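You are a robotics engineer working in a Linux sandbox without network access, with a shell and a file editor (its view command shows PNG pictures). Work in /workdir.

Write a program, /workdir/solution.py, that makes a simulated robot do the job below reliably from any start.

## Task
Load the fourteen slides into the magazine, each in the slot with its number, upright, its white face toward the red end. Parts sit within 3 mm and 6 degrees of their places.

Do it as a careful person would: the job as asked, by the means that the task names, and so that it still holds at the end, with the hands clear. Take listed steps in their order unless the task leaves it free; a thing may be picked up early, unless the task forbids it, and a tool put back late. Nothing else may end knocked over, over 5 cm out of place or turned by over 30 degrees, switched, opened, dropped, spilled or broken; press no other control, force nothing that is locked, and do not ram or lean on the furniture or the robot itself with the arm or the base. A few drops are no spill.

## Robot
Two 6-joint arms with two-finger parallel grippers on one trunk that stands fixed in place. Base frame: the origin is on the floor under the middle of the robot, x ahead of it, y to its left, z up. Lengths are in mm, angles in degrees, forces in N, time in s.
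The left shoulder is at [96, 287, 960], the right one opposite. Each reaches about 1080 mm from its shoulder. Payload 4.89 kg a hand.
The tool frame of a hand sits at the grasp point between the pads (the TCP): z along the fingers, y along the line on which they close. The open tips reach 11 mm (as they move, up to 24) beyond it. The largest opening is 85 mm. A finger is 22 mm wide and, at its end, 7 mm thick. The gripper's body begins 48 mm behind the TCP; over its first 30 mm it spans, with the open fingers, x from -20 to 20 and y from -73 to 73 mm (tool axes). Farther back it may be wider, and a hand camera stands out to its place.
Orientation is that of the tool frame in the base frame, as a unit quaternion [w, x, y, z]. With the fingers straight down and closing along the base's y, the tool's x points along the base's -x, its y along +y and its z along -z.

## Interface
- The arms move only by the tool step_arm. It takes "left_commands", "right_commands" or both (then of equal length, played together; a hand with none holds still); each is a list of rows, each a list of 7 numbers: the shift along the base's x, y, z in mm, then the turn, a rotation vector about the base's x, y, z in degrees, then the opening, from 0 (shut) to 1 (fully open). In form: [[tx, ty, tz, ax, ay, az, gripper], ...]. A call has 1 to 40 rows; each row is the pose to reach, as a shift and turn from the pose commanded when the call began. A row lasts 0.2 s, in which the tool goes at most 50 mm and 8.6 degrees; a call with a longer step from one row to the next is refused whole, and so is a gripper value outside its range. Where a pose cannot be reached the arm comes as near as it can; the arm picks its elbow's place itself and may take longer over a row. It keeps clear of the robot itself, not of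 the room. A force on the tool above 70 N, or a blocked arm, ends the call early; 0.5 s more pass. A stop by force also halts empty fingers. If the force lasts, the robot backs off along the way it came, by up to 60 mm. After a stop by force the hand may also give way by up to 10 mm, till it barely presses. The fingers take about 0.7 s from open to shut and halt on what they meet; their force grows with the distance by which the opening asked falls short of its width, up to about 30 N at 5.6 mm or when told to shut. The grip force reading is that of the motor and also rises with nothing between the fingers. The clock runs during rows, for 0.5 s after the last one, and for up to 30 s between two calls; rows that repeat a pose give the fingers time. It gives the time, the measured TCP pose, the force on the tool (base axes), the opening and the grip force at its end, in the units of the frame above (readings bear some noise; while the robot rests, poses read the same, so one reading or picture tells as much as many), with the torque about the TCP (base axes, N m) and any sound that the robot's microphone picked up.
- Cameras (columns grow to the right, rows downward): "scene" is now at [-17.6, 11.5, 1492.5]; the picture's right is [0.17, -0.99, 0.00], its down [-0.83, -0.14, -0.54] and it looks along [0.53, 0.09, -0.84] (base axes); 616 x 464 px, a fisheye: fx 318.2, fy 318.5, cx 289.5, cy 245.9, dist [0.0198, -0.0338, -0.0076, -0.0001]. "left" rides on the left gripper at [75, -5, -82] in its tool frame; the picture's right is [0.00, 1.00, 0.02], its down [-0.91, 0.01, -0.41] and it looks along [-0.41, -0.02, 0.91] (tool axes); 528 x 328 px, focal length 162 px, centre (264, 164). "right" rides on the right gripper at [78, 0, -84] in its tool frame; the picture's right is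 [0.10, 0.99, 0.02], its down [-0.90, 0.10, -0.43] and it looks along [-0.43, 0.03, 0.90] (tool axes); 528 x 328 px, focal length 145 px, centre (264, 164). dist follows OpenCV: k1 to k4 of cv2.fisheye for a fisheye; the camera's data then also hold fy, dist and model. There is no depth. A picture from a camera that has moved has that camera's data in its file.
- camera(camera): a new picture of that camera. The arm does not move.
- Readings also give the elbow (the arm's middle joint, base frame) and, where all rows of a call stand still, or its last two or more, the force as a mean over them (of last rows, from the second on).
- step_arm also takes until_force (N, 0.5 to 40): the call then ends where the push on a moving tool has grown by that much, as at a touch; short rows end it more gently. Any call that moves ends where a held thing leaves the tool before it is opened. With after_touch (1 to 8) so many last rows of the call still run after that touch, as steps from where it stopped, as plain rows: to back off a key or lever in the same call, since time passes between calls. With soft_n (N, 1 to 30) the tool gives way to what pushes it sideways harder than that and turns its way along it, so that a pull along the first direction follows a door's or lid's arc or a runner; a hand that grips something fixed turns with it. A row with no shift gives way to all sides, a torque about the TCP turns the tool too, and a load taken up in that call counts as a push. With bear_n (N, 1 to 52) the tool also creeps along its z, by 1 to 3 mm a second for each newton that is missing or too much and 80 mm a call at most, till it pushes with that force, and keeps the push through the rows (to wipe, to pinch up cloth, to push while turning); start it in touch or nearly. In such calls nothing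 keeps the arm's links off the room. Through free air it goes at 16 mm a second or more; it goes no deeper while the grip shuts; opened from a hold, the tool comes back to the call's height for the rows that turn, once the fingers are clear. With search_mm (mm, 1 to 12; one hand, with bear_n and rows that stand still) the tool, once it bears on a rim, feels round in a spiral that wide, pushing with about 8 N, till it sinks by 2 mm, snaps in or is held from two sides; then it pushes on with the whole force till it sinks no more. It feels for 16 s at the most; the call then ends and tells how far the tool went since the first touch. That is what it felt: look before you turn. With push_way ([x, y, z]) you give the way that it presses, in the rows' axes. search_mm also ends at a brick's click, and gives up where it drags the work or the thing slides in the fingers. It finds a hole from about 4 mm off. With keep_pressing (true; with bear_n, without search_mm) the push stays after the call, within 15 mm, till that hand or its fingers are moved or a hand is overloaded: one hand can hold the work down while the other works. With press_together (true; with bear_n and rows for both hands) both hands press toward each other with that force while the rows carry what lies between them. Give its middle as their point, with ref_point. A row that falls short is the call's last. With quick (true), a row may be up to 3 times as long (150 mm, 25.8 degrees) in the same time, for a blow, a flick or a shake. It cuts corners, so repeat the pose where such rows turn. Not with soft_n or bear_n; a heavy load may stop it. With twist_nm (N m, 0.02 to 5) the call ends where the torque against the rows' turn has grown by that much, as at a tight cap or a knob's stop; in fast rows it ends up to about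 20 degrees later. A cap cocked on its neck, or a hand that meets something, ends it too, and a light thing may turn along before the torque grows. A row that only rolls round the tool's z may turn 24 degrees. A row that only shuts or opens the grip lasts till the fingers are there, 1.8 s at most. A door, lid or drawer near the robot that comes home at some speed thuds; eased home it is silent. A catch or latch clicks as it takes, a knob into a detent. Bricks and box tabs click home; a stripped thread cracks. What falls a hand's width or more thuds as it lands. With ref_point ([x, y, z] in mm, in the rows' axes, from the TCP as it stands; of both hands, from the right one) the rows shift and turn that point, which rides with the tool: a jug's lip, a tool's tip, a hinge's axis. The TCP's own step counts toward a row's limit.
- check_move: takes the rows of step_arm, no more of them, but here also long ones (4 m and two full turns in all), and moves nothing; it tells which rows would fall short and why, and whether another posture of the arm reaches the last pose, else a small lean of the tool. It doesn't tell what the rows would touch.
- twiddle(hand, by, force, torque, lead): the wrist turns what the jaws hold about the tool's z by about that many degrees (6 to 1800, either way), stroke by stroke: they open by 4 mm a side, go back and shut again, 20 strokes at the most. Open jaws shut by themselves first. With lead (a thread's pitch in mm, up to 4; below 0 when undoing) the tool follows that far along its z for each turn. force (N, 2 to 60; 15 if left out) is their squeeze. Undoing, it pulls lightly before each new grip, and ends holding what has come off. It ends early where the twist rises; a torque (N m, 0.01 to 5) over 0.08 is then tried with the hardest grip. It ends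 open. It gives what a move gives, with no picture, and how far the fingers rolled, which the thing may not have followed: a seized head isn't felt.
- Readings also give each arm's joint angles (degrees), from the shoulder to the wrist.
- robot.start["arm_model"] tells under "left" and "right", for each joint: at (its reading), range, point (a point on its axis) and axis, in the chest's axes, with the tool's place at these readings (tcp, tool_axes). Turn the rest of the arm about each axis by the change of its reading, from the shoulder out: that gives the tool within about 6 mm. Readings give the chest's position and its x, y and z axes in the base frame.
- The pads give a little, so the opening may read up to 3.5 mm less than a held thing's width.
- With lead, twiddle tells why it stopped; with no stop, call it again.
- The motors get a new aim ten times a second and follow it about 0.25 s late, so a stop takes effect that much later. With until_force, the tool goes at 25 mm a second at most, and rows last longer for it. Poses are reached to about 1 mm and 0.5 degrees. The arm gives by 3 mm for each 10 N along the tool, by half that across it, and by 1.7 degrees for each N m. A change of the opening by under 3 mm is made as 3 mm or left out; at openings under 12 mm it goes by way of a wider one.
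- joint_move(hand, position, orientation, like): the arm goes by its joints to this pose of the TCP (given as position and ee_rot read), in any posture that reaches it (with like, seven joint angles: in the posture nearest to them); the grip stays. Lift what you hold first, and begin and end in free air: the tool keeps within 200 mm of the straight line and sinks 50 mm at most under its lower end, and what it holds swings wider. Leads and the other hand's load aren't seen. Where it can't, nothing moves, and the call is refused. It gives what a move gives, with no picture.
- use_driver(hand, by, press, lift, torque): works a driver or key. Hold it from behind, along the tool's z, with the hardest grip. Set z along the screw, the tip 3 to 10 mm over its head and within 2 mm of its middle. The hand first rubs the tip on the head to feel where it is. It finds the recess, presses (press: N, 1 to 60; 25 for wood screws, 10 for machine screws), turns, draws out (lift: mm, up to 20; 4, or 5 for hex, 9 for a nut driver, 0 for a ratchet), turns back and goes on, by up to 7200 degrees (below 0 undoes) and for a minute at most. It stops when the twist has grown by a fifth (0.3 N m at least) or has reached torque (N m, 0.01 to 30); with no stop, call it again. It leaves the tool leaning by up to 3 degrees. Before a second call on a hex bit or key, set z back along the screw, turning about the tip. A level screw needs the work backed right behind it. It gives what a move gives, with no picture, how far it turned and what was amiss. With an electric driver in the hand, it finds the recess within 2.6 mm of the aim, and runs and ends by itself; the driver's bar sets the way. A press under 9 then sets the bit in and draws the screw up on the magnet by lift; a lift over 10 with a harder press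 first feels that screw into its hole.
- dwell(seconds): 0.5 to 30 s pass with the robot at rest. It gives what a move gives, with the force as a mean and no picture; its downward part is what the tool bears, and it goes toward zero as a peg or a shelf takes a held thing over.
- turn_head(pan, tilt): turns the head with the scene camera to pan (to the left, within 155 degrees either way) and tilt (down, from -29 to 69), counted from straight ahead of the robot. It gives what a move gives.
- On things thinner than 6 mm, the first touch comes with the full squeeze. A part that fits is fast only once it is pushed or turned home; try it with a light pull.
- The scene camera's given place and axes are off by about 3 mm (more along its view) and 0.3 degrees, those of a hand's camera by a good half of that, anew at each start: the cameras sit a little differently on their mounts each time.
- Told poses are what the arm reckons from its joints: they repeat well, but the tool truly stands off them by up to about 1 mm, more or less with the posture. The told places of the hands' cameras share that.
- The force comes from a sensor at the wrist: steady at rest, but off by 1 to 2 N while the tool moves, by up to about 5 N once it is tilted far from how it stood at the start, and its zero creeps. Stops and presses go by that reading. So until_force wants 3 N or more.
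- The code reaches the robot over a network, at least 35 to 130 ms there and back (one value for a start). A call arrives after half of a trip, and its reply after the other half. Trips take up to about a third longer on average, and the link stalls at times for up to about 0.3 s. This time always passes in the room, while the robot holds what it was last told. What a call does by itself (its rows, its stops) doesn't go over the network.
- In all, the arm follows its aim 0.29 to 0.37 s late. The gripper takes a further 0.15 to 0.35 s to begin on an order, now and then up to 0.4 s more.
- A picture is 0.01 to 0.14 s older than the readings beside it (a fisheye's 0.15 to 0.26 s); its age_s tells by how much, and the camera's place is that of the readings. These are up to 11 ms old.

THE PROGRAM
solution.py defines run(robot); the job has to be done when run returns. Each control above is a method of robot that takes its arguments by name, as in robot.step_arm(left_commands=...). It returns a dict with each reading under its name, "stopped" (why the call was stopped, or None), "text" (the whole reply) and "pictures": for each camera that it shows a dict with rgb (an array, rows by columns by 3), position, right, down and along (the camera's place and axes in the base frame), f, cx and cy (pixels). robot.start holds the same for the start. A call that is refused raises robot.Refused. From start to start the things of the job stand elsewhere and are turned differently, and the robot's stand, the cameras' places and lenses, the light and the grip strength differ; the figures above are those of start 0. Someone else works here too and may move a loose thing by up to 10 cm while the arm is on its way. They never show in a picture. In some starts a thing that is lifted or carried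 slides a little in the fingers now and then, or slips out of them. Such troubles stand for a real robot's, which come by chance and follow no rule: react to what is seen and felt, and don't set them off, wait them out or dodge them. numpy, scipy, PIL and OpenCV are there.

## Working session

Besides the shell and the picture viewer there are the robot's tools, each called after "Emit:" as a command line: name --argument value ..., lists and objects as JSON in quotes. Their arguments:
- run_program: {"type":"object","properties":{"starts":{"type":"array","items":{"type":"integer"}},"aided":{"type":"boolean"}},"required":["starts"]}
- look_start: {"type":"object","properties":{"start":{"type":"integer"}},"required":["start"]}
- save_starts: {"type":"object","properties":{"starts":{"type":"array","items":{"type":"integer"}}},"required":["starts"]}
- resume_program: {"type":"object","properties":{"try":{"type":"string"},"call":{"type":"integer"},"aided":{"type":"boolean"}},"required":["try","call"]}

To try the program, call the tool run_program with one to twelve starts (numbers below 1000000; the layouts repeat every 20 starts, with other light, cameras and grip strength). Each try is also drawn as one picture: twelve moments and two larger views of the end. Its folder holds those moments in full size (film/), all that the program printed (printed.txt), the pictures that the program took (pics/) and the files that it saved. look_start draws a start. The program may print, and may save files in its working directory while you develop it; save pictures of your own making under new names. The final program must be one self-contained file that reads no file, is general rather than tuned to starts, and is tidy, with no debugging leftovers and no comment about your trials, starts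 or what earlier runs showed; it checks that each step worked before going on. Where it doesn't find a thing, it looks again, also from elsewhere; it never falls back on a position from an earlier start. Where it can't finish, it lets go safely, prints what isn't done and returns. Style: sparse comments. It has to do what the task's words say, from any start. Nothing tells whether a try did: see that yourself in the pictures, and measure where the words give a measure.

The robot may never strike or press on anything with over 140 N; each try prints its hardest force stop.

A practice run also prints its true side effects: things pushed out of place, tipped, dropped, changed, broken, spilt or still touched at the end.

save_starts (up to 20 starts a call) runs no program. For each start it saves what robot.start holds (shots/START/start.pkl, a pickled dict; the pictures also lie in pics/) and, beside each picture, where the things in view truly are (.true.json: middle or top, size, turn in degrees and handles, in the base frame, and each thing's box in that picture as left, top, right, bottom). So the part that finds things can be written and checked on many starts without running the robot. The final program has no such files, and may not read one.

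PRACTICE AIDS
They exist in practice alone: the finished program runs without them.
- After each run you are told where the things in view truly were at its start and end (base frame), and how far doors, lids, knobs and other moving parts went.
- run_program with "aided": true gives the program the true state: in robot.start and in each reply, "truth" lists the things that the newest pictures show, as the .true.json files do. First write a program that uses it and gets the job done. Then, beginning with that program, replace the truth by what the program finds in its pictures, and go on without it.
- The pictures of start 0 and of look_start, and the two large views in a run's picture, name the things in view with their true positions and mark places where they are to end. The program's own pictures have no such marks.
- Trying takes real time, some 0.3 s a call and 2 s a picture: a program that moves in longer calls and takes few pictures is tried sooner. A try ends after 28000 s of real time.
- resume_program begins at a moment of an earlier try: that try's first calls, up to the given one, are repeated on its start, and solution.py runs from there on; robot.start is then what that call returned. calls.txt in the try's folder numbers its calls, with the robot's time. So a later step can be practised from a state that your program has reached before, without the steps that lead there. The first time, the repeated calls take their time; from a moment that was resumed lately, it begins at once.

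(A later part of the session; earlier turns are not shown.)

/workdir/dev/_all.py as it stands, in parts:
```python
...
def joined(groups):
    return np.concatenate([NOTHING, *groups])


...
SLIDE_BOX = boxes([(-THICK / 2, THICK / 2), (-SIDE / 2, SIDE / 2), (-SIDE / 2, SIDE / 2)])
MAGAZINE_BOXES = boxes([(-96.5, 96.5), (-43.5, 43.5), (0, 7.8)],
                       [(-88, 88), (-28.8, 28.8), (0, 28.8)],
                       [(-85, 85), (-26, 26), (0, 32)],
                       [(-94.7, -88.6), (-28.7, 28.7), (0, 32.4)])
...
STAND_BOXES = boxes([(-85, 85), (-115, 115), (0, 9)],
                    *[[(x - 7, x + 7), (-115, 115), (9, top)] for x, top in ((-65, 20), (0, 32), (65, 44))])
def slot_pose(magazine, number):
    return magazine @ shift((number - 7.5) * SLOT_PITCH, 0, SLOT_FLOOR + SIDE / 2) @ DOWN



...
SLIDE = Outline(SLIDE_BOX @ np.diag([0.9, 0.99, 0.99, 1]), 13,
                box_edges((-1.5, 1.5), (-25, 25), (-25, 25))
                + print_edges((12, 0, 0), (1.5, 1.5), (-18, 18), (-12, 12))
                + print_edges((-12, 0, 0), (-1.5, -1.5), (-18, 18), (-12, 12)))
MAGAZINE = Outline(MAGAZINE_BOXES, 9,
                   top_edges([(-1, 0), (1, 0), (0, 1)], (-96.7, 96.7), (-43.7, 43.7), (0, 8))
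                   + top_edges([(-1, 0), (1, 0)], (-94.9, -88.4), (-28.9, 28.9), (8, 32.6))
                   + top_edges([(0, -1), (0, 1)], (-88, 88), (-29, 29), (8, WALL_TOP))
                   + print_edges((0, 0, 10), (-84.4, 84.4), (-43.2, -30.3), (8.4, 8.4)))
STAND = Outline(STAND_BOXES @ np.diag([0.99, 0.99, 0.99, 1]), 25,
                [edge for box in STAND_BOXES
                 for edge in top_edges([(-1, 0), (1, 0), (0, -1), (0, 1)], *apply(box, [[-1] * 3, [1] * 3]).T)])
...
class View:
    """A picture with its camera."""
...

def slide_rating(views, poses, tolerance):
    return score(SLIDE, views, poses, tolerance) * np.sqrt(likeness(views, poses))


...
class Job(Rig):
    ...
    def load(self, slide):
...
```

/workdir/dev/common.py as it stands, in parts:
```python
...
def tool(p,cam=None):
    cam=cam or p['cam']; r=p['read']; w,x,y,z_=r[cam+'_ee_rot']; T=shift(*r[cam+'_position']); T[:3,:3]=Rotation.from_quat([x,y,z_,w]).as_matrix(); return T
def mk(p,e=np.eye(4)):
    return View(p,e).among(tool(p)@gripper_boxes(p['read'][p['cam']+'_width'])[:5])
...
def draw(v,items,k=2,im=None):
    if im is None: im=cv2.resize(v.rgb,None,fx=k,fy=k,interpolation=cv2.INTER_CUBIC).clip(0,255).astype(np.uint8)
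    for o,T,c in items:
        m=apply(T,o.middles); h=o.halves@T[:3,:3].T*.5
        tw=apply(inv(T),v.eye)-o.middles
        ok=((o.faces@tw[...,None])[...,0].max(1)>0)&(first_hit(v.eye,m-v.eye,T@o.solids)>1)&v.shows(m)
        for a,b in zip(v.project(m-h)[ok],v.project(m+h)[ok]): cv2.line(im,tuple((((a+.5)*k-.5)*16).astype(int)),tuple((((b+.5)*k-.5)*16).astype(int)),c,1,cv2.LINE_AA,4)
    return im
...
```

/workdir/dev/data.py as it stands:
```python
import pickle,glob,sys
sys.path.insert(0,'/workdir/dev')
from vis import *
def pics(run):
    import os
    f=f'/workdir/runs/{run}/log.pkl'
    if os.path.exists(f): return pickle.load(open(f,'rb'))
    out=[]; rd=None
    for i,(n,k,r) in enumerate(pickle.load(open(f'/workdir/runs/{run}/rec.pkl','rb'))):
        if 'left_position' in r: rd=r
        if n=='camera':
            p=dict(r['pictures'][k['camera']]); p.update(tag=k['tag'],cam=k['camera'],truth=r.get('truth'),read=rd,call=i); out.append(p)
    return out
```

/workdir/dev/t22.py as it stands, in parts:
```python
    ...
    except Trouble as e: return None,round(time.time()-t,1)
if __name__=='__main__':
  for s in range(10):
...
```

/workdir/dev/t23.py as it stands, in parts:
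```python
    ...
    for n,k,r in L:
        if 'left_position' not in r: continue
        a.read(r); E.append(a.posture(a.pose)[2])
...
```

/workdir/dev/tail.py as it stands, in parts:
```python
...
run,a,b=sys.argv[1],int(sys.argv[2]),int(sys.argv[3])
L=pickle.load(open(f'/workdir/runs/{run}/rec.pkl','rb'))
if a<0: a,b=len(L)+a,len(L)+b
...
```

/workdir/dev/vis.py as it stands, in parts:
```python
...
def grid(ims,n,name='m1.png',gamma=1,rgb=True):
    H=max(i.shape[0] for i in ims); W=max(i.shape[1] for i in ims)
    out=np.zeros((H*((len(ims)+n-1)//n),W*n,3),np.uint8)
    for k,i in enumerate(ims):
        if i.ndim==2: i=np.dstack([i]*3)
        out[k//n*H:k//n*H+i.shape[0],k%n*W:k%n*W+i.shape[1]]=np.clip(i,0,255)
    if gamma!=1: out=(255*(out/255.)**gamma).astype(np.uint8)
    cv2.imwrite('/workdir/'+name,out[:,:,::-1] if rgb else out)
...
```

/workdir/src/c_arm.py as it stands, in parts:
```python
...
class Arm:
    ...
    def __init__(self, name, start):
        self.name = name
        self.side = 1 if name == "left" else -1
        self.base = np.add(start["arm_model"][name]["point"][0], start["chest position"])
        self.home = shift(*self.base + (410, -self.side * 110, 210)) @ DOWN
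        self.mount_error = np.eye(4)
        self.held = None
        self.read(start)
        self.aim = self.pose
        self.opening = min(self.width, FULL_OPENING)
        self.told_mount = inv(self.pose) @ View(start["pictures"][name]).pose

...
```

Emit:
run_program --starts '[20,2,41]' --aided true

```text
start 20: the program ran to its end; ended at 4718 s after 2173 calls; force stops 0; side effects: none; picture: runs/013_start20/film.png
truly, at the start (base frame, mm): slide magazine middle [772.0, 113.0, 756.0], turned -178.0 degrees; mounted slide middle [940.0, -138.0, 798.0], turned -117.0 degrees; mounted slide middle [888.0, 553.0, 786.0], turned 59.0 degrees; mounted slide middle [751.0, 453.0, 774.0], turned 59.0 degrees; mounted slide middle [882.0, -109.0, 786.0], turned 63.0 degrees; mounted slide middle [807.0, 419.0, 786.0], turned 59.0 degrees; mounted slide middle [786.0, 538.0, 773.0], turned -115.0 degrees; mounted slide middle [847.0, -179.0, 786.0], turned 63.0 degrees; mounted slide middle [943.0, 519.0, 798.0], turned 59.0 degrees; mounted slide middle [847.0, 486.0, 786.0], turned -121.0 degrees; mounted slide middle [810.0, -75.0, 773.0], turned -114.0 degrees; mounted slide middle [863.0, 386.0, 798.0], turned 59.0 degrees; mounted slide middle [975.0, -68.0, 798.0], turned -116.0 degrees; mounted slide middle [916.0, -39.0, 786.0], turned -116.0 degrees; mounted slide middle [858.0, -11.0, 774.0], turned 64.0 degrees; sorting stand middle [882.0, -109.0, 761.0], turned -116.0 degrees
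truly, at the end (base frame, mm): slide magazine middle [760.0, 113.0, 756.0], turned -177.0 degrees; mounted slide middle [742.0, 112.0, 776.0], turned 93.0 degrees; mounted slide middle [888.0, 553.0, 786.0], turned 59.0 degrees; mounted slide middle [751.0, 453.0, 774.0], turned 59.0 degrees; mounted slide middle [778.0, 114.0, 776.0], turned 93.0 degrees; mounted slide middle [807.0, 419.0, 786.0], turned 59.0 degrees; mounted slide middle [786.0, 538.0, 773.0], turned -115.0 degrees; mounted slide middle [740.0, -9.0, 741.0], turned 90.0 degrees; mounted slide middle [661.0, 234.0, 741.0], turned -180.0 degrees; mounted slide middle [847.0, 486.0, 786.0], turned -121.0 degrees; mounted slide middle [557.0, 93.0, 741.0], turned -90.0 degrees; mounted slide middle [790.0, 114.0, 776.0], turned 93.0 degrees; mounted slide middle [814.0, 116.0, 776.0], turned 93.0 degrees; mounted slide middle [730.0, 111.0, 776.0], turned 93.0 degrees; mounted slide middle [641.0, -9.0, 741.0], turned -90.0 degrees
Trying again: the slide is not to be seen in the fingers
Trying again: a slide is not where it was seen
Trying again: a slide is not where it was seen
Trying again: the right hand did not get hold of the slide
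Trying again: no handover brings the slide upright
Trying again: a slide's number cannot be read
Trying again: the slide is not to be seen in the fingers
Trying again: a second slide reads 8
Trying again: a second slide reads 7
Trying again: a slide is not where it was seen
Trying again: a second slide reads 8
Trying again: a second slide reads 7
Trying again: the slide is not to be seen in the fingers
Trying again: the slide is not to be seen in the fingers
Trying again: the magazine is not where it was seen
Trying again: a second slide reads 7
Trying again: a slide is not where it was seen
Trying again: a second slide reads 7
Trying again: a second slide reads 7
Trying again: a slide is not where it was seen
Trying again: a slide is not where it was seen
Trying again: the right hand did not get hold of the slide
Trying again: a second slide reads 13
Trying again: a second slide reads 8
Trying again: a slide is not where it was seen
Trying again: a second slide reads 8
Trying again: a second slide reads 13
Trying again: a second slide reads 7
Trying again: a second slide reads 7
Trying again: a slide's number cannot be read
Looking elsewhere: the arms would meet
Looking elsewhere: a place is out of the hands' sight
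Looking elsewhere: a place is out of the hands' sight
Looking elsewhere: a place is out of the hands' sight
Looking elsewhere: a place is out of the hands' sight
Looking elsewhere: a place is out of the hands' sight
Looking elsewhere: a place is out of the hands' sight
Not done: slides [1, 2, 4, 7, 8, 11, 12, 13, 14] are not in their slots.

start 2: the program ran to its end; ended at 698 s after 451 calls; force stops 0; side effects: none; picture: runs/013_start2/film.png
truly, at the start (base frame, mm): slide magazine middle [609.0, 61.0, 749.0], turned 3.0 degrees; mounted slide middle [777.0, 191.0, 780.0], turned -70.0 degrees; mounted slide middle [634.0, -181.0, 780.0], turned 49.0 degrees; mounted slide middle [583.0, -241.0, 780.0], turned -131.0 degrees; mounted slide middle [722.0, 337.0, 780.0], turned -70.0 degrees; mounted slide middle [592.0, -151.0, 767.0], turned 58.0 degrees; mounted slide middle [625.0, -72.0, 767.0], turned 43.0 degrees; mounted slide middle [734.0, -165.0, 792.0], turned -131.0 degrees; mounted slide middle [783.0, 360.0, 792.0], turned 110.0 degrees; mounted slide middle [677.0, 236.0, 767.0], turned -71.0 degrees; mounted slide middle [683.0, -224.0, 792.0], turned -131.0 degrees; mounted slide middle [728.0, 176.0, 767.0], turned 108.0 degrees; mounted slide middle [838.0, 214.0, 792.0], turned -70.0 degrees; mounted slide middle [750.0, 264.0, 780.0], turned 110.0 degrees; mounted slide middle [685.0, -122.0, 780.0], turned -131.0 degrees; sorting stand middle [634.0, -181.0, 755.0], turned -131.0 degrees
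truly, at the end (base frame, mm): slide magazine middle [609.0, 61.0, 749.0], turned 3.0 degrees; mounted slide middle [627.0, 63.0, 769.0], turned -87.0 degrees; mounted slide middle [543.0, 58.0, 769.0], turned -87.0 degrees; mounted slide middle [687.0, 65.0, 769.0], turned -87.0 degrees; mounted slide middle [591.0, 61.0, 769.0], turned -87.0 degrees; mounted slide middle [651.0, 64.0, 769.0], turned -88.0 degrees; mounted slide middle [567.0, 59.0, 769.0], turned -88.0 degrees; mounted slide middle [675.0, 64.0, 769.0], turned -87.0 degrees; mounted slide middle [603.0, 62.0, 769.0], turned -87.0 degrees; mounted slide middle [663.0, 63.0, 769.0], turned -87.0 degrees; mounted slide middle [531.0, 58.0, 769.0], turned -87.0 degrees; mounted slide middle [579.0, 60.0, 769.0], turned -87.0 degrees; mounted slide middle [555.0, 59.0, 769.0], turned -87.0 degrees; mounted slide middle [639.0, 62.0, 769.0], turned -87.0 degrees; mounted slide middle [614.0, 62.0, 769.0], turned -87.0 degrees
Trying again: the slide slipped out of the right hand
All slides are in their slots.

start 41: the program ran to its end; ended at 889 s after 486 calls; force stops 0; side effects: none; picture: runs/013_start41/film.png
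truly, at the start (base frame, mm): slide magazine middle [639.0, 47.0, 754.0], turned -166.0 degrees; mounted slide middle [650.0, 258.0, 772.0], turned 91.0 degrees; mounted slide middle [685.0, -275.0, 784.0], turned 67.0 degrees; mounted slide middle [716.0, -204.0, 784.0], turned 67.0 degrees; mounted slide middle [712.0, 415.0, 784.0], turned -89.0 degrees; mounted slide middle [777.0, 416.0, 796.0], turned -89.0 degrees; mounted slide middle [714.0, 337.0, 784.0], turned 91.0 degrees; mounted slide middle [696.0, -118.0, 771.0], turned -110.0 degrees; mounted slide middle [807.0, -159.0, 796.0], turned 66.0 degrees; mounted slide middle [748.0, -133.0, 784.0], turned 66.0 degrees; mounted slide middle [776.0, -230.0, 796.0], turned 66.0 degrees; mounted slide middle [634.0, 317.0, 771.0], turned 93.0 degrees; mounted slide middle [780.0, 260.0, 796.0], turned 90.0 degrees; mounted slide middle [715.0, 259.0, 784.0], turned -90.0 degrees; mounted slide middle [647.0, -165.0, 771.0], turned 58.0 degrees; sorting stand middle [716.0, -204.0, 759.0], turned -114.0 degrees
truly, at the end (base frame, mm): slide magazine middle [639.0, 47.0, 754.0], turned -166.0 degrees; mounted slide middle [622.0, 42.0, 774.0], turned 104.0 degrees; mounted slide middle [703.0, 63.0, 774.0], turned 104.0 degrees; mounted slide middle [563.0, 28.0, 774.0], turned 104.0 degrees; mounted slide middle [657.0, 52.0, 774.0], turned 104.0 degrees; mounted slide middle [598.0, 37.0, 774.0], turned 104.0 degrees; mounted slide middle [680.0, 57.0, 774.0], turned 104.0 degrees; mounted slide middle [575.0, 31.0, 774.0], turned 104.0 degrees; mounted slide middle [645.0, 48.0, 774.0], turned 104.0 degrees; mounted slide middle [587.0, 34.0, 774.0], turned 104.0 degrees; mounted slide middle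 [715.0, 66.0, 774.0], turned 104.0 degrees; mounted slide middle [668.0, 53.0, 774.0], turned 104.0 degrees; mounted slide middle [692.0, 59.0, 774.0], turned 104.0 degrees; mounted slide middle [610.0, 39.0, 774.0], turned 104.0 degrees; mounted slide middle [633.0, 46.0, 774.0], turned 104.0 degrees
Trying again: the slide slipped out of the left hand
Trying again: the slide slipped out of the left hand
Trying again: the magazine is not where it was seen
Trying again: the slide slipped out of the left hand
Trying again: the slide slipped out of the left hand
Stopped: the magazine is not where it was seen
All slides are in their slots.
```

```bash
cd /workdir && sed -i 's/slide_rating //; s/stopped in row [0-9]* //; s/: the force on the tool changed by as.*//' runs/013_*/notes.txt; head -75 runs/013_start20/notes.txt | cut -c1-170
```

```text
3 find_magazine 0.75 [ 769.5  112.6  740.    -0.    -0.  -177.9] 
6 STOP feel_table/feel (right hand)
7 feel_table 738.7 
10 find_magazine 0.78 [ 769.1  111.8  738.7   -0.    -0.  -178.2] 
23 calibrate 0.90 [ 1.8 -0.1 -0.3  0.   0.   0.5] [-0.  -2.8 -2.1  0.   0.  -0. ] n=5 
35 calibrate 0.95 [ 0.   1.6 -0.   0.   0.   0. ] [-3.3  0.4 -3.1 -0.1 -0.  -0.1] n=4 
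42 track stand 0.69 [-0.7  0.3  1.1] 
42 track stand 0.50 [ 1.8 -1.6  0.6] 
42 find_slides [847. 484. 739.]: 0.53 
49 track stand 0.78 [2.8 1.4 0.1] 
49 track stand 0.62 [ 5.9 -0.2 -0.1] 
49 find_slides [ 879. -110.  739.]: 0.88 0.71 0.70 0.66 0.55 0.54 0.51 
52 sight 0.76 
54 sight 0.69 
56 sight 0.75 
56 read_band 5 0.97 0.93 
58 sight 0.78 
58 read_band 5 0.92 0.85 
58 plan_pick left [ 0.   0.  36.5  0.   0.   0. ] 62.0 slide [863. 385.  59.] n[ 0.9 -0.5  0. ] z[ 0. -0. -1.] 
60 sight 0.85 
60 read_band 5 0.96 0.93 
64 find_hold 0.79 d[-0.  -0.3  0.7 -0.   0.5  0.1] n=1 
64 read_band 5 0.94 0.87 
68 fit mag 0.84 [-0.4  1.4 -0.1] 
69 find_hold 0.91 d[ 0.2  0.1 -0.3  0.  -0.1 -0. ] n=1 
69 read_band 5 0.96 0.89 
72 fit mag 0.78 [-0.2  0.2  0.2] 
76 fit mag 0.80 [-0.1 -0.1 -0. ] 
76 read_band 5 0.98 0.93 
76 load DONE 1 t=159 
79 sight 0.91 
79 read_band 1 0.95 0.86 
81 sight 0.96 
81 read_band 1 0.96 0.81 
81 plan_pick right [ -4.2   0.   35.9   0.  -15.    0. ] 62.0 slide [810. -75.  34.] n[-0.9  0.4  0. ] z[ 0.  0. -1.] 
83 sight 0.94 
87 find_hold 0.90 d[ 0.2 -0.3 -0.9  0.1  0.2  0. ] n=1 
87 plan_handover [752.  -8.  85.] n[ 0.4 -0.7 -0.7] z[-0.1  0.7 -0.7] [  0.    0.   15.5 -69.3 -69.3 -69.3] 
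93 find_hold 0.54 d[ 0.6  0.  -0.3 -0.2 -0.4  0.2] n=2 
99 find_hold 0.33 d[ 0.1  0.3  2.4 -0.  -0.1  0.1] n=2 
99 TROUBLE load the slide is not to be seen in the fingers
103 STOP let_go/feel (left hand)
111 track mag 0.92 [0.1 1.7 0. ] 
111 find_slides [752.  -8. 739.]: 0.85[752.  -6.   0.] n[-0. -0. -1.] z[ 0. -1.  0.] 0.61 0.61[ 883. -110.   47.] n[ 0.9 -0.4  0.2] z[ 0.2 -0.1 -1. ] 0.55 0.56 0.35[811. 
117 track mag 0.96 [-1.4 -0.6 -0.2] 
117 find_slides [772. 114. 738.]: 0.80[748.  -6.   4.] n[-0. -0.  1.] z[ 0. -1.  0.] 0.53 0.51[740.   7.  19.] n[-0.1  0.  -1. ] z[ 0. -1. -0.] 
123 track stand 0.76 [0.2 0.1 0.1] 
123 track stand 0.61 [ 6.2 -2.9 -0. ] 
123 find_slides [ 881. -108.  739.]: 0.71 0.69 0.83[751.  -6.   1.] n[-0.  0. -1.] z[0. 1. 0.] 0.65 0.55 0.53 0.46 0.52[749. -11.  13.] n[-0. -0.  1.] z[0. 1. 0.] 
130 track stand 0.70 [-0.2 -0.3  0. ] 
130 track stand 0.51 [-0.5  1.1 -0.9] 
130 find_slides [847. 485. 739.]: 0.54 
137 find_slides [632. -38. 739.]: 0.76[752.  -7.   2.] n[ 0. -0.  1.] z[0. 1. 0.] 
144 track mag 0.87 [ 2.3 -1.  -0. ] 
144 find_slides [632. 162. 739.]: 0.31[752. 110.  30.] n[ 0.  -0.2 -1. ] z[1.  0.1 0. ] 
151 find_slides [ 632. -238.  739.]:  
157 find_slides [1022.  -38.  739.]: 0.67 0.70 0.65 
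157 plan_pick right [ -8.    0.   20.3  69.3  69.3 -69.3] 62.0 slide [752. 110.  30.] n[-0.   0.2  1. ] z[1.  0.1 0. ] 
160 sight 0.28 
160 TROUBLE load a slide is not where it was seen
166 track mag 0.95 [-3.2  0.9  0.1] 
166 find_slides [752. 106. 739.]: 0.83[751.  -6.   2.] n[ 0.  0. -1.] z[-0.  1.  0.] 0.60 
172 track stand 0.80 [ 0.2 -0.2  0. ] 
172 track stand 0.59 [-1.1  0.3 -0.2] 
172 find_slides [ 882. -108.  739.]: 0.69 0.70 0.85[751.  -6.   1.] n[-0. -0. -1.] z[ 0.  1. -0.] 0.65 0.60[ 882. -110.   48.] n[ 0.9 -0.5  0.2] z[ 0.1 -0.1 -1. ] 0.56 0.
179 track stand 0.72 [0.3 0.3 0. ] 
179 track stand 0.52 [0.1 0.4 0.1] 
179 find_slides [846. 484. 739.]: 0.50 
185 track mag 0.89 [ 3.3 -0.8  0. ] 
185 find_slides [632. 162. 739.]: 0.39[796. 121.  44.] n[-0.  0.  1.] z[-0.1  1.  -0. ] 
192 find_slides [632. -38. 739.]: 0.75[748.  -7.   4.] n[-0.  0.  1.] z[ 0.  1. -0.] 
199 find_slides [1022.  162.  739.]:  
205 find_slides [632. 362. 739.]:  
212 find_slides [1022.  -38.  739.]: 0.67 0.69 0.74 
212 plan_pick right [ -7.7   0.   17.6   0.  105.    0. ] 62.0 slide [796. 121.  44.] n[-0.  0.  1.] z[ 0.1 -1.   0. ] 
```

```bash
cd /workdir && cat > dev/rp.py <<'E'
from common import *
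import functools
@functools.lru_cache(1)
def log(run): return pickle.load(open(glob.glob(f'/workdir/runs/{run}/rec.pkl')[0],'rb'))
@functools.lru_cache(1)
def shots(run):
    out={}; rd=None
    for i,(n,k,r) in enumerate(log(run)):
        if 'left_position' in r: rd=r
        if n=='camera':
            p=dict(r['pictures'][k['camera']]); p.update(tag=k['tag'],cam=k['camera'],truth=r.get('truth') or [],read=rd,call=i,st=k['state']); out[i]=p
    return out
def vw(p): return View(p) if p['cam']=='scene' else mk(p,p['st']['err'][p['cam']=='right'])
def fixt(st): return joined([st['mag']@MAGAZINE_BOXES]+[slot_pose(st['mag'],n)@SLIDE_BOX for n in st['seated']]+[s@STAND_BOXES for s in st['stands']])
def items(p):
    st=p['st']; o=[(MAGAZINE,st['mag'],(0,255,255))]+[(STAND,s,(255,255,0)) for s in st['stands']]+[(SLIDE,s,(0,255,0)) for s in st['loose']]
    return o+[(SLIDE,tool(p,c)@h,(255,0,255)) for c,h in zip(('left','right'),st['held']) if h is not None]
def surveys(run):
    P=[p for p in shots(run).values() if p['tag'].endswith('survey')]; L=log(run)
    for i in range(len(P)-2):
        g=P[i:i+3]
        if g[2]['call']-g[0]['call']<=6 and g[2]['position'][2]-g[2]['st']['table']>240 and all(q['position'][2]-q['st']['table']<240 for q in g[:2]): yield g,L[min(g[2]['call']+1,len(L)-1)][1]['state']
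if __name__=='__main__':
    # rp.py run scale cols overlay calls...
    run,k,cols,ov=sys.argv[1],float(sys.argv[2]),int(sys.argv[3]),int(sys.argv[4]); ims=[]
    for c in sys.argv[5:]:
        p=shots(run)[min(shots(run),key=lambda i:abs(i-int(c)))]; im=draw(vw(p),items(p) if ov else [],k)
        if k>2: h,w=im.shape[:2]; im=im[h//4:h*3//4+h//8,w//4:w*3//4].copy()
        cv2.putText(im,'%d %s'%(p['call'],p['tag'][-28:]),(3,16),0,.55,(255,255,0),1); ims.append(im)
    grid(ims,cols,gamma=.7)
E
python dev/rp.py 013_start20 2.4 3 0 38 40 42 45 47 49
```

```text
(no output)
```

View /workdir/m1.png

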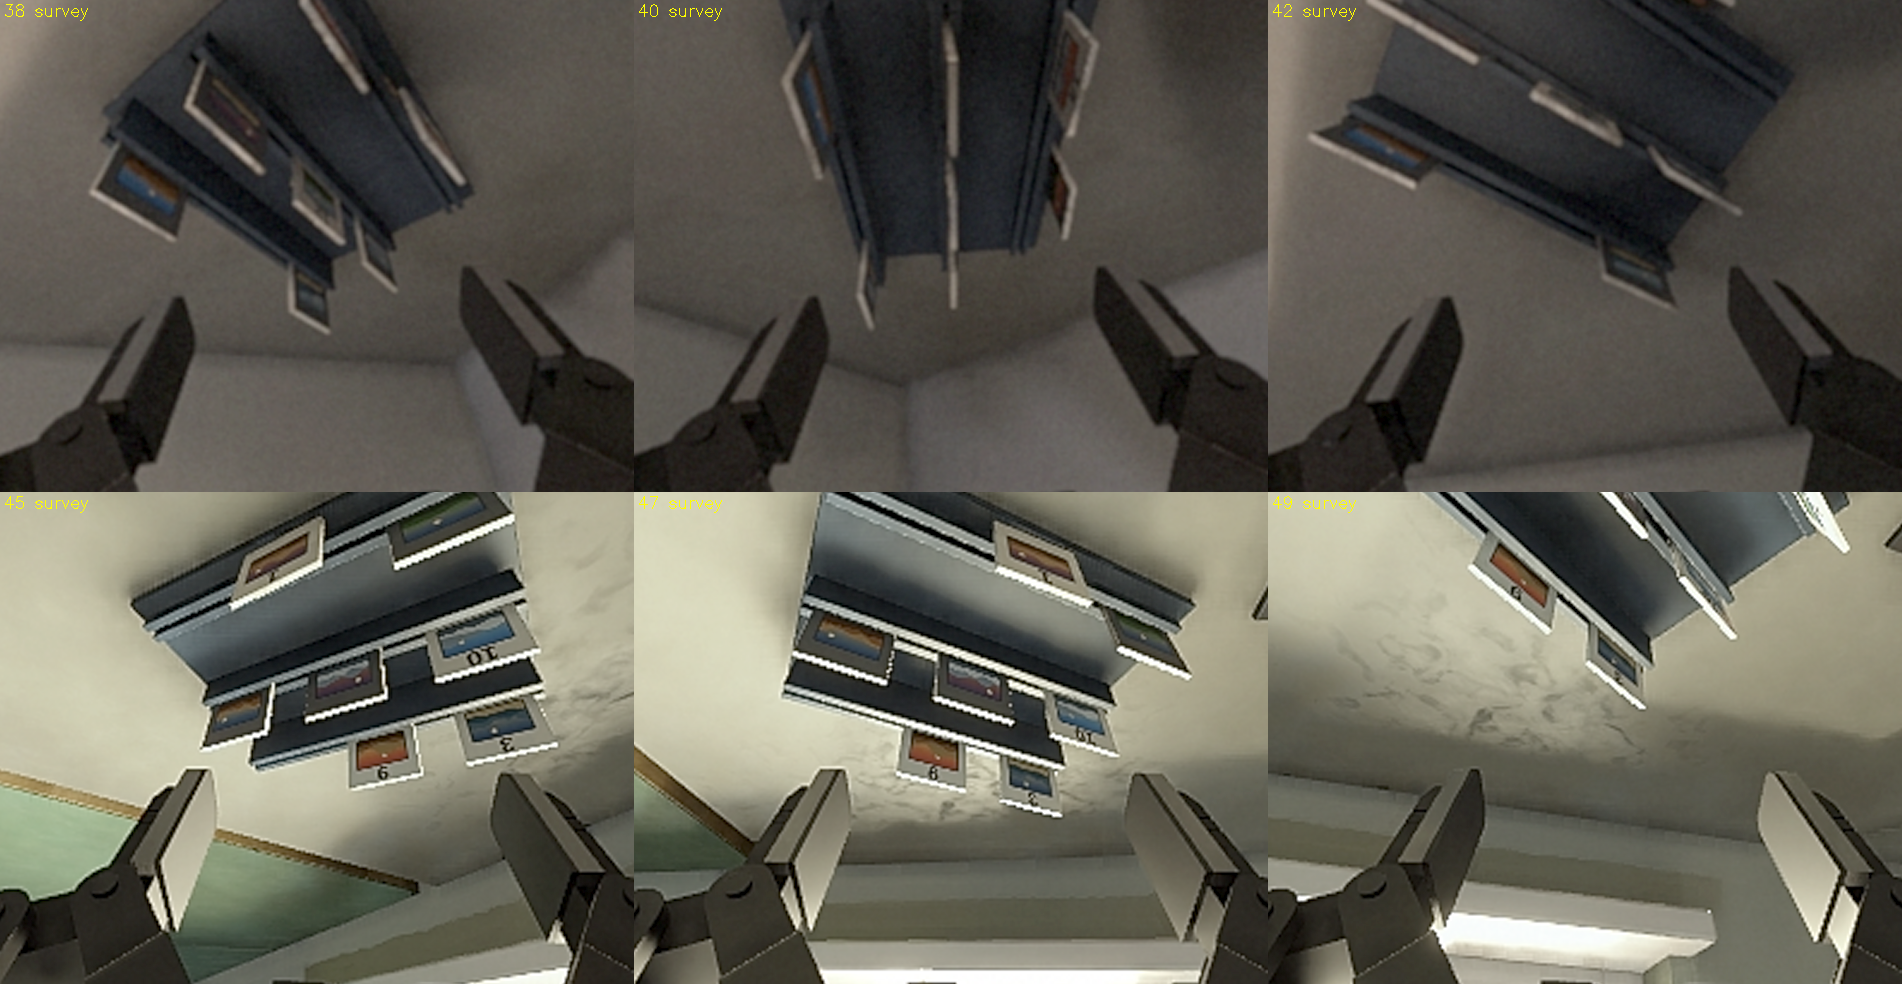

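```bash
cd /workdir && ls && ls runs dev src && cat build.sh && cat src/a_geom.py
```

```text
__pycache__
build.sh
dev
m1.png
m2.png
pics
runs
shots
solution.py
src
start0
dev:
_all.py
bands.pkl
cal.pkl
cal0.pkl
cands.pkl
common.py
data.py
ex1.py
ex2.py
ex3.py
ex4.py
ex5.py
ex6.py
ex7.py
font.pkl
geo1.py
lib0.py
rec.py
rp.py
setfont.py
t1.py
t10.py
t11.py
t12.py
t13.py
t14.py
t15.py
t16.py
t17.py
t18.py
t19.py
t2.py
t20.py
t21.py
t22.py
t23.py
t3.py
t4.py
t5.py
t6.py
t7.py
t8.py
t9.py
tail.py
vis.py

runs:
002_start1
003_start2
005_start2
006_start1
006_start4
006_start5
006_start6
006_start7
006_start9
007_start21
007_start22
007_start24
007_start27
008_start25
008_start26
008_start29
008_start44
009_start25
009_start26
009_start29
009_start41
009_start44
010_start26
010_start44
011_start2
011_start20
011_start41
012_start20
013_start2
013_start20
013_start41

src:
a_geom.py
b_vision.py
c_arm.py
d_plan.py
e_job.py
#!/bin/sh
cd /workdir && cat src/*.py "$@" > solution.py && python -m py_compile solution.py && wc -l solution.py
"""Load fourteen numbered slides into their slots of the magazine.

Poses are 4x4 matrices in the base frame (mm, degrees). A box is the matrix that maps the cube [-1, 1]^3 onto it.
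Slide frame: x out of the white face, y along its width, z from the top edge to the bottom edge.
Magazine and stand frames: on the table under the middle, z up, x away from the red end or up the steps.
"""
from contextlib import contextmanager, suppress
from copy import copy
from functools import cached_property, partial
from itertools import product
from operator import itemgetter

import cv2
import numpy as np
from scipy.spatial.transform import Rotation

NUMBERS = range(1, 15)
SIDE, THICK = 50.0, 3.0
BAND = (1.5, 0.0, -18.5)
SLOT_PITCH, SLOT_FLOOR, WALL_TOP = 12.0, 11.0, 29.0
CEILING, STANDOFF = 100.0, 100.0
TABLE_RANGE = (690.0, 790.0)
FULL_OPENING, WIDE, NARROW, SQUEEZE = 85.0, 62.0, 56.0, 42.0
DOWN = np.diag([-1.0, 1.0, -1.0, 1.0])
FLIP = np.diag([-1.0, -1.0, 1.0, 1.0])
SYMMETRIES = np.array([np.eye(4), FLIP, DOWN, FLIP @ DOWN])
NOTHING = np.empty((0, 4, 4))


class Trouble(Exception):
    """A step did not work out."""


# ---------------------------------------------------------------- geometry

def shift(x=0.0, y=0.0, z=0.0):
    T = np.eye(4)
    T[:3, 3] = x, y, z
    return T


def turn(axes, degrees):
    T = np.eye(4)
    T[:3, :3] = Rotation.from_euler(axes, degrees, degrees=True).as_matrix()
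    return T


def nudge(step):
    """Poses from shifts and rotation vectors, shape (..., 6)."""
    step = np.asarray(step, float)
    flat = step.reshape(-1, 6)
    T = np.tile(np.eye(4), (len(flat), 1, 1))
    T[:, :3, :3] = Rotation.from_rotvec(flat[:, 3:], degrees=True).as_matrix()
    T[:, :3, 3] = flat[:, :3]
    return T.reshape(step.shape[:-1] + (4, 4))


def difference(A, B):
    """Shift and rotation vector, in base axes, that lead from A to B."""
    spin = Rotation.from_matrix(B[:3, :3] @ A[:3, :3].T).as_rotvec(degrees=True)
    return np.r_[B[:3, 3] - A[:3, 3], spin]


def advance(T, step):
    return shift(*T[:3, 3]) @ nudge(step) @ shift(*-T[:3, 3]) @ T


def apply(T, points):
    return np.asarray(points, float) @ T[:3, :3].T + T[:3, 3]


def inv(T):
    return np.linalg.inv(T)


def length(v):
    return np.linalg.norm(v, axis=-1)


def unit(v):
    return v / np.maximum(length(v), 1e-9)[..., None]


def distance(A, B):
    return length((A - B)[..., :3, 3])


def bearing(v):
    return np.degrees(np.arctan2(v[1], v[0]))


def angle(u, v):
    return np.degrees(np.arccos(np.clip(unit(np.asarray(u, float)) @ unit(np.asarray(v, float)), -1, 1)))


def boxes(*limits):
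    return np.array([shift(*np.mean(box, 1)) @ np.diag([*np.ptp(box, axis=1) / 2, 1]) for box in limits])


def joined(groups):
    return np.concatenate([NOTHING, *groups])


def lowest(solids):
    return solids[..., 2, 3] - abs(solids[..., 2, :3]).sum(-1)


def gap(first, second):
    """A lower bound of the distance between two sets of boxes; negative where they overlap."""
    a, b = np.broadcast_arrays(first[:, None, :3, :3].swapaxes(-1, -2), second[None, :, :3, :3].swapaxes(-1, -2))
    crossed = np.cross(unit(a)[..., :, None, :], unit(b)[..., None, :, :]).reshape(a.shape[:2] + (9, 3))
    axes = unit(np.concatenate([a, b, crossed + 1e-6], 2))
    apart = abs(axes @ (first[:, None, :3, 3:] - second[None, :, :3, 3:]))[..., 0]
    extent = abs(axes @ np.concatenate([a, b], 2).swapaxes(-1, -2)).sum(-1)
    return (apart - extent).max(-1).min()


def first_hit(eye, rays, solids):
    """At which multiple of each ray it enters a box."""
    hits = np.full(len(rays), np.inf)
    for inverse in inv(solids):
        start, pace = apply(inverse, eye)[:, None], 1 / (inverse[:3, :3] @ rays.T + 1e-12)
        near, far = (-start * pace - abs(pace)).max(0), (-start * pace + abs(pace)).min(0)
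        hits = np.where(far > np.maximum(near, 0), np.minimum(hits, near), hits)
    return hits


def tip_reach(opening):
    """How far the fingertips stand beyond the TCP; they swing on 57 mm links."""
    return np.sqrt(57.15 ** 2 - (opening / 2 - 4.9) ** 2) - 32.0


def gripper_boxes(opening):
    """Pads (2), finger backs (2), linkage, body, wrist and camera in the tool frame."""
    y, tip = opening / 2, tip_reach(opening)
    pads = [[(-11, 11), (s * y, s * (y + 7)), (tip - 40, tip)] for s in (-1, 1)]
    backs = [[(-8, 8), (s * (y + 7), s * (y + 12)), (tip - 40, tip - 8)] for s in (-1, 1)]
    return boxes(*pads, *backs,
                 [(-20, 20), (-y - 32, y + 32), (-85, tip - 40)],
                 [(-39, 39), (-45, 45), (-142, -78)],
                 [(-45, 45), (-45, 45), (-295, -142)],
                 [(39, 100), (-25, 25), (-118, -72)])


TIP = tip_reach(SIDE)
PADS = gripper_boxes(SIDE)[:2]
SLIDE_BOX = boxes([(-THICK / 2, THICK / 2), (-SIDE / 2, SIDE / 2), (-SIDE / 2, SIDE / 2)])
MAGAZINE_BOXES = boxes([(-96.5, 96.5), (-43.5, 43.5), (0, 7.8)],
                       [(-88, 88), (-28.8, 28.8), (0, 28.8)],
                       [(-85, 85), (-26, 26), (0, 32)],
                       [(-94.7, -88.6), (-28.7, 28.7), (0, 32.4)])
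MAGAZINE_SPACE = boxes([(-96.5, 96.5), (-43.5, 43.5), (WALL_TOP, CEILING)])
STAND_BOXES = boxes([(-85, 85), (-115, 115), (0, 9)],
                    *[[(x - 7, x + 7), (-115, 115), (9, top)] for x, top in ((-65, 20), (0, 32), (65, 44))])


def slot_pose(magazine, number):
    return magazine @ shift((number - 7.5) * SLOT_PITCH, 0, SLOT_FLOOR + SIDE / 2) @ DOWN
```

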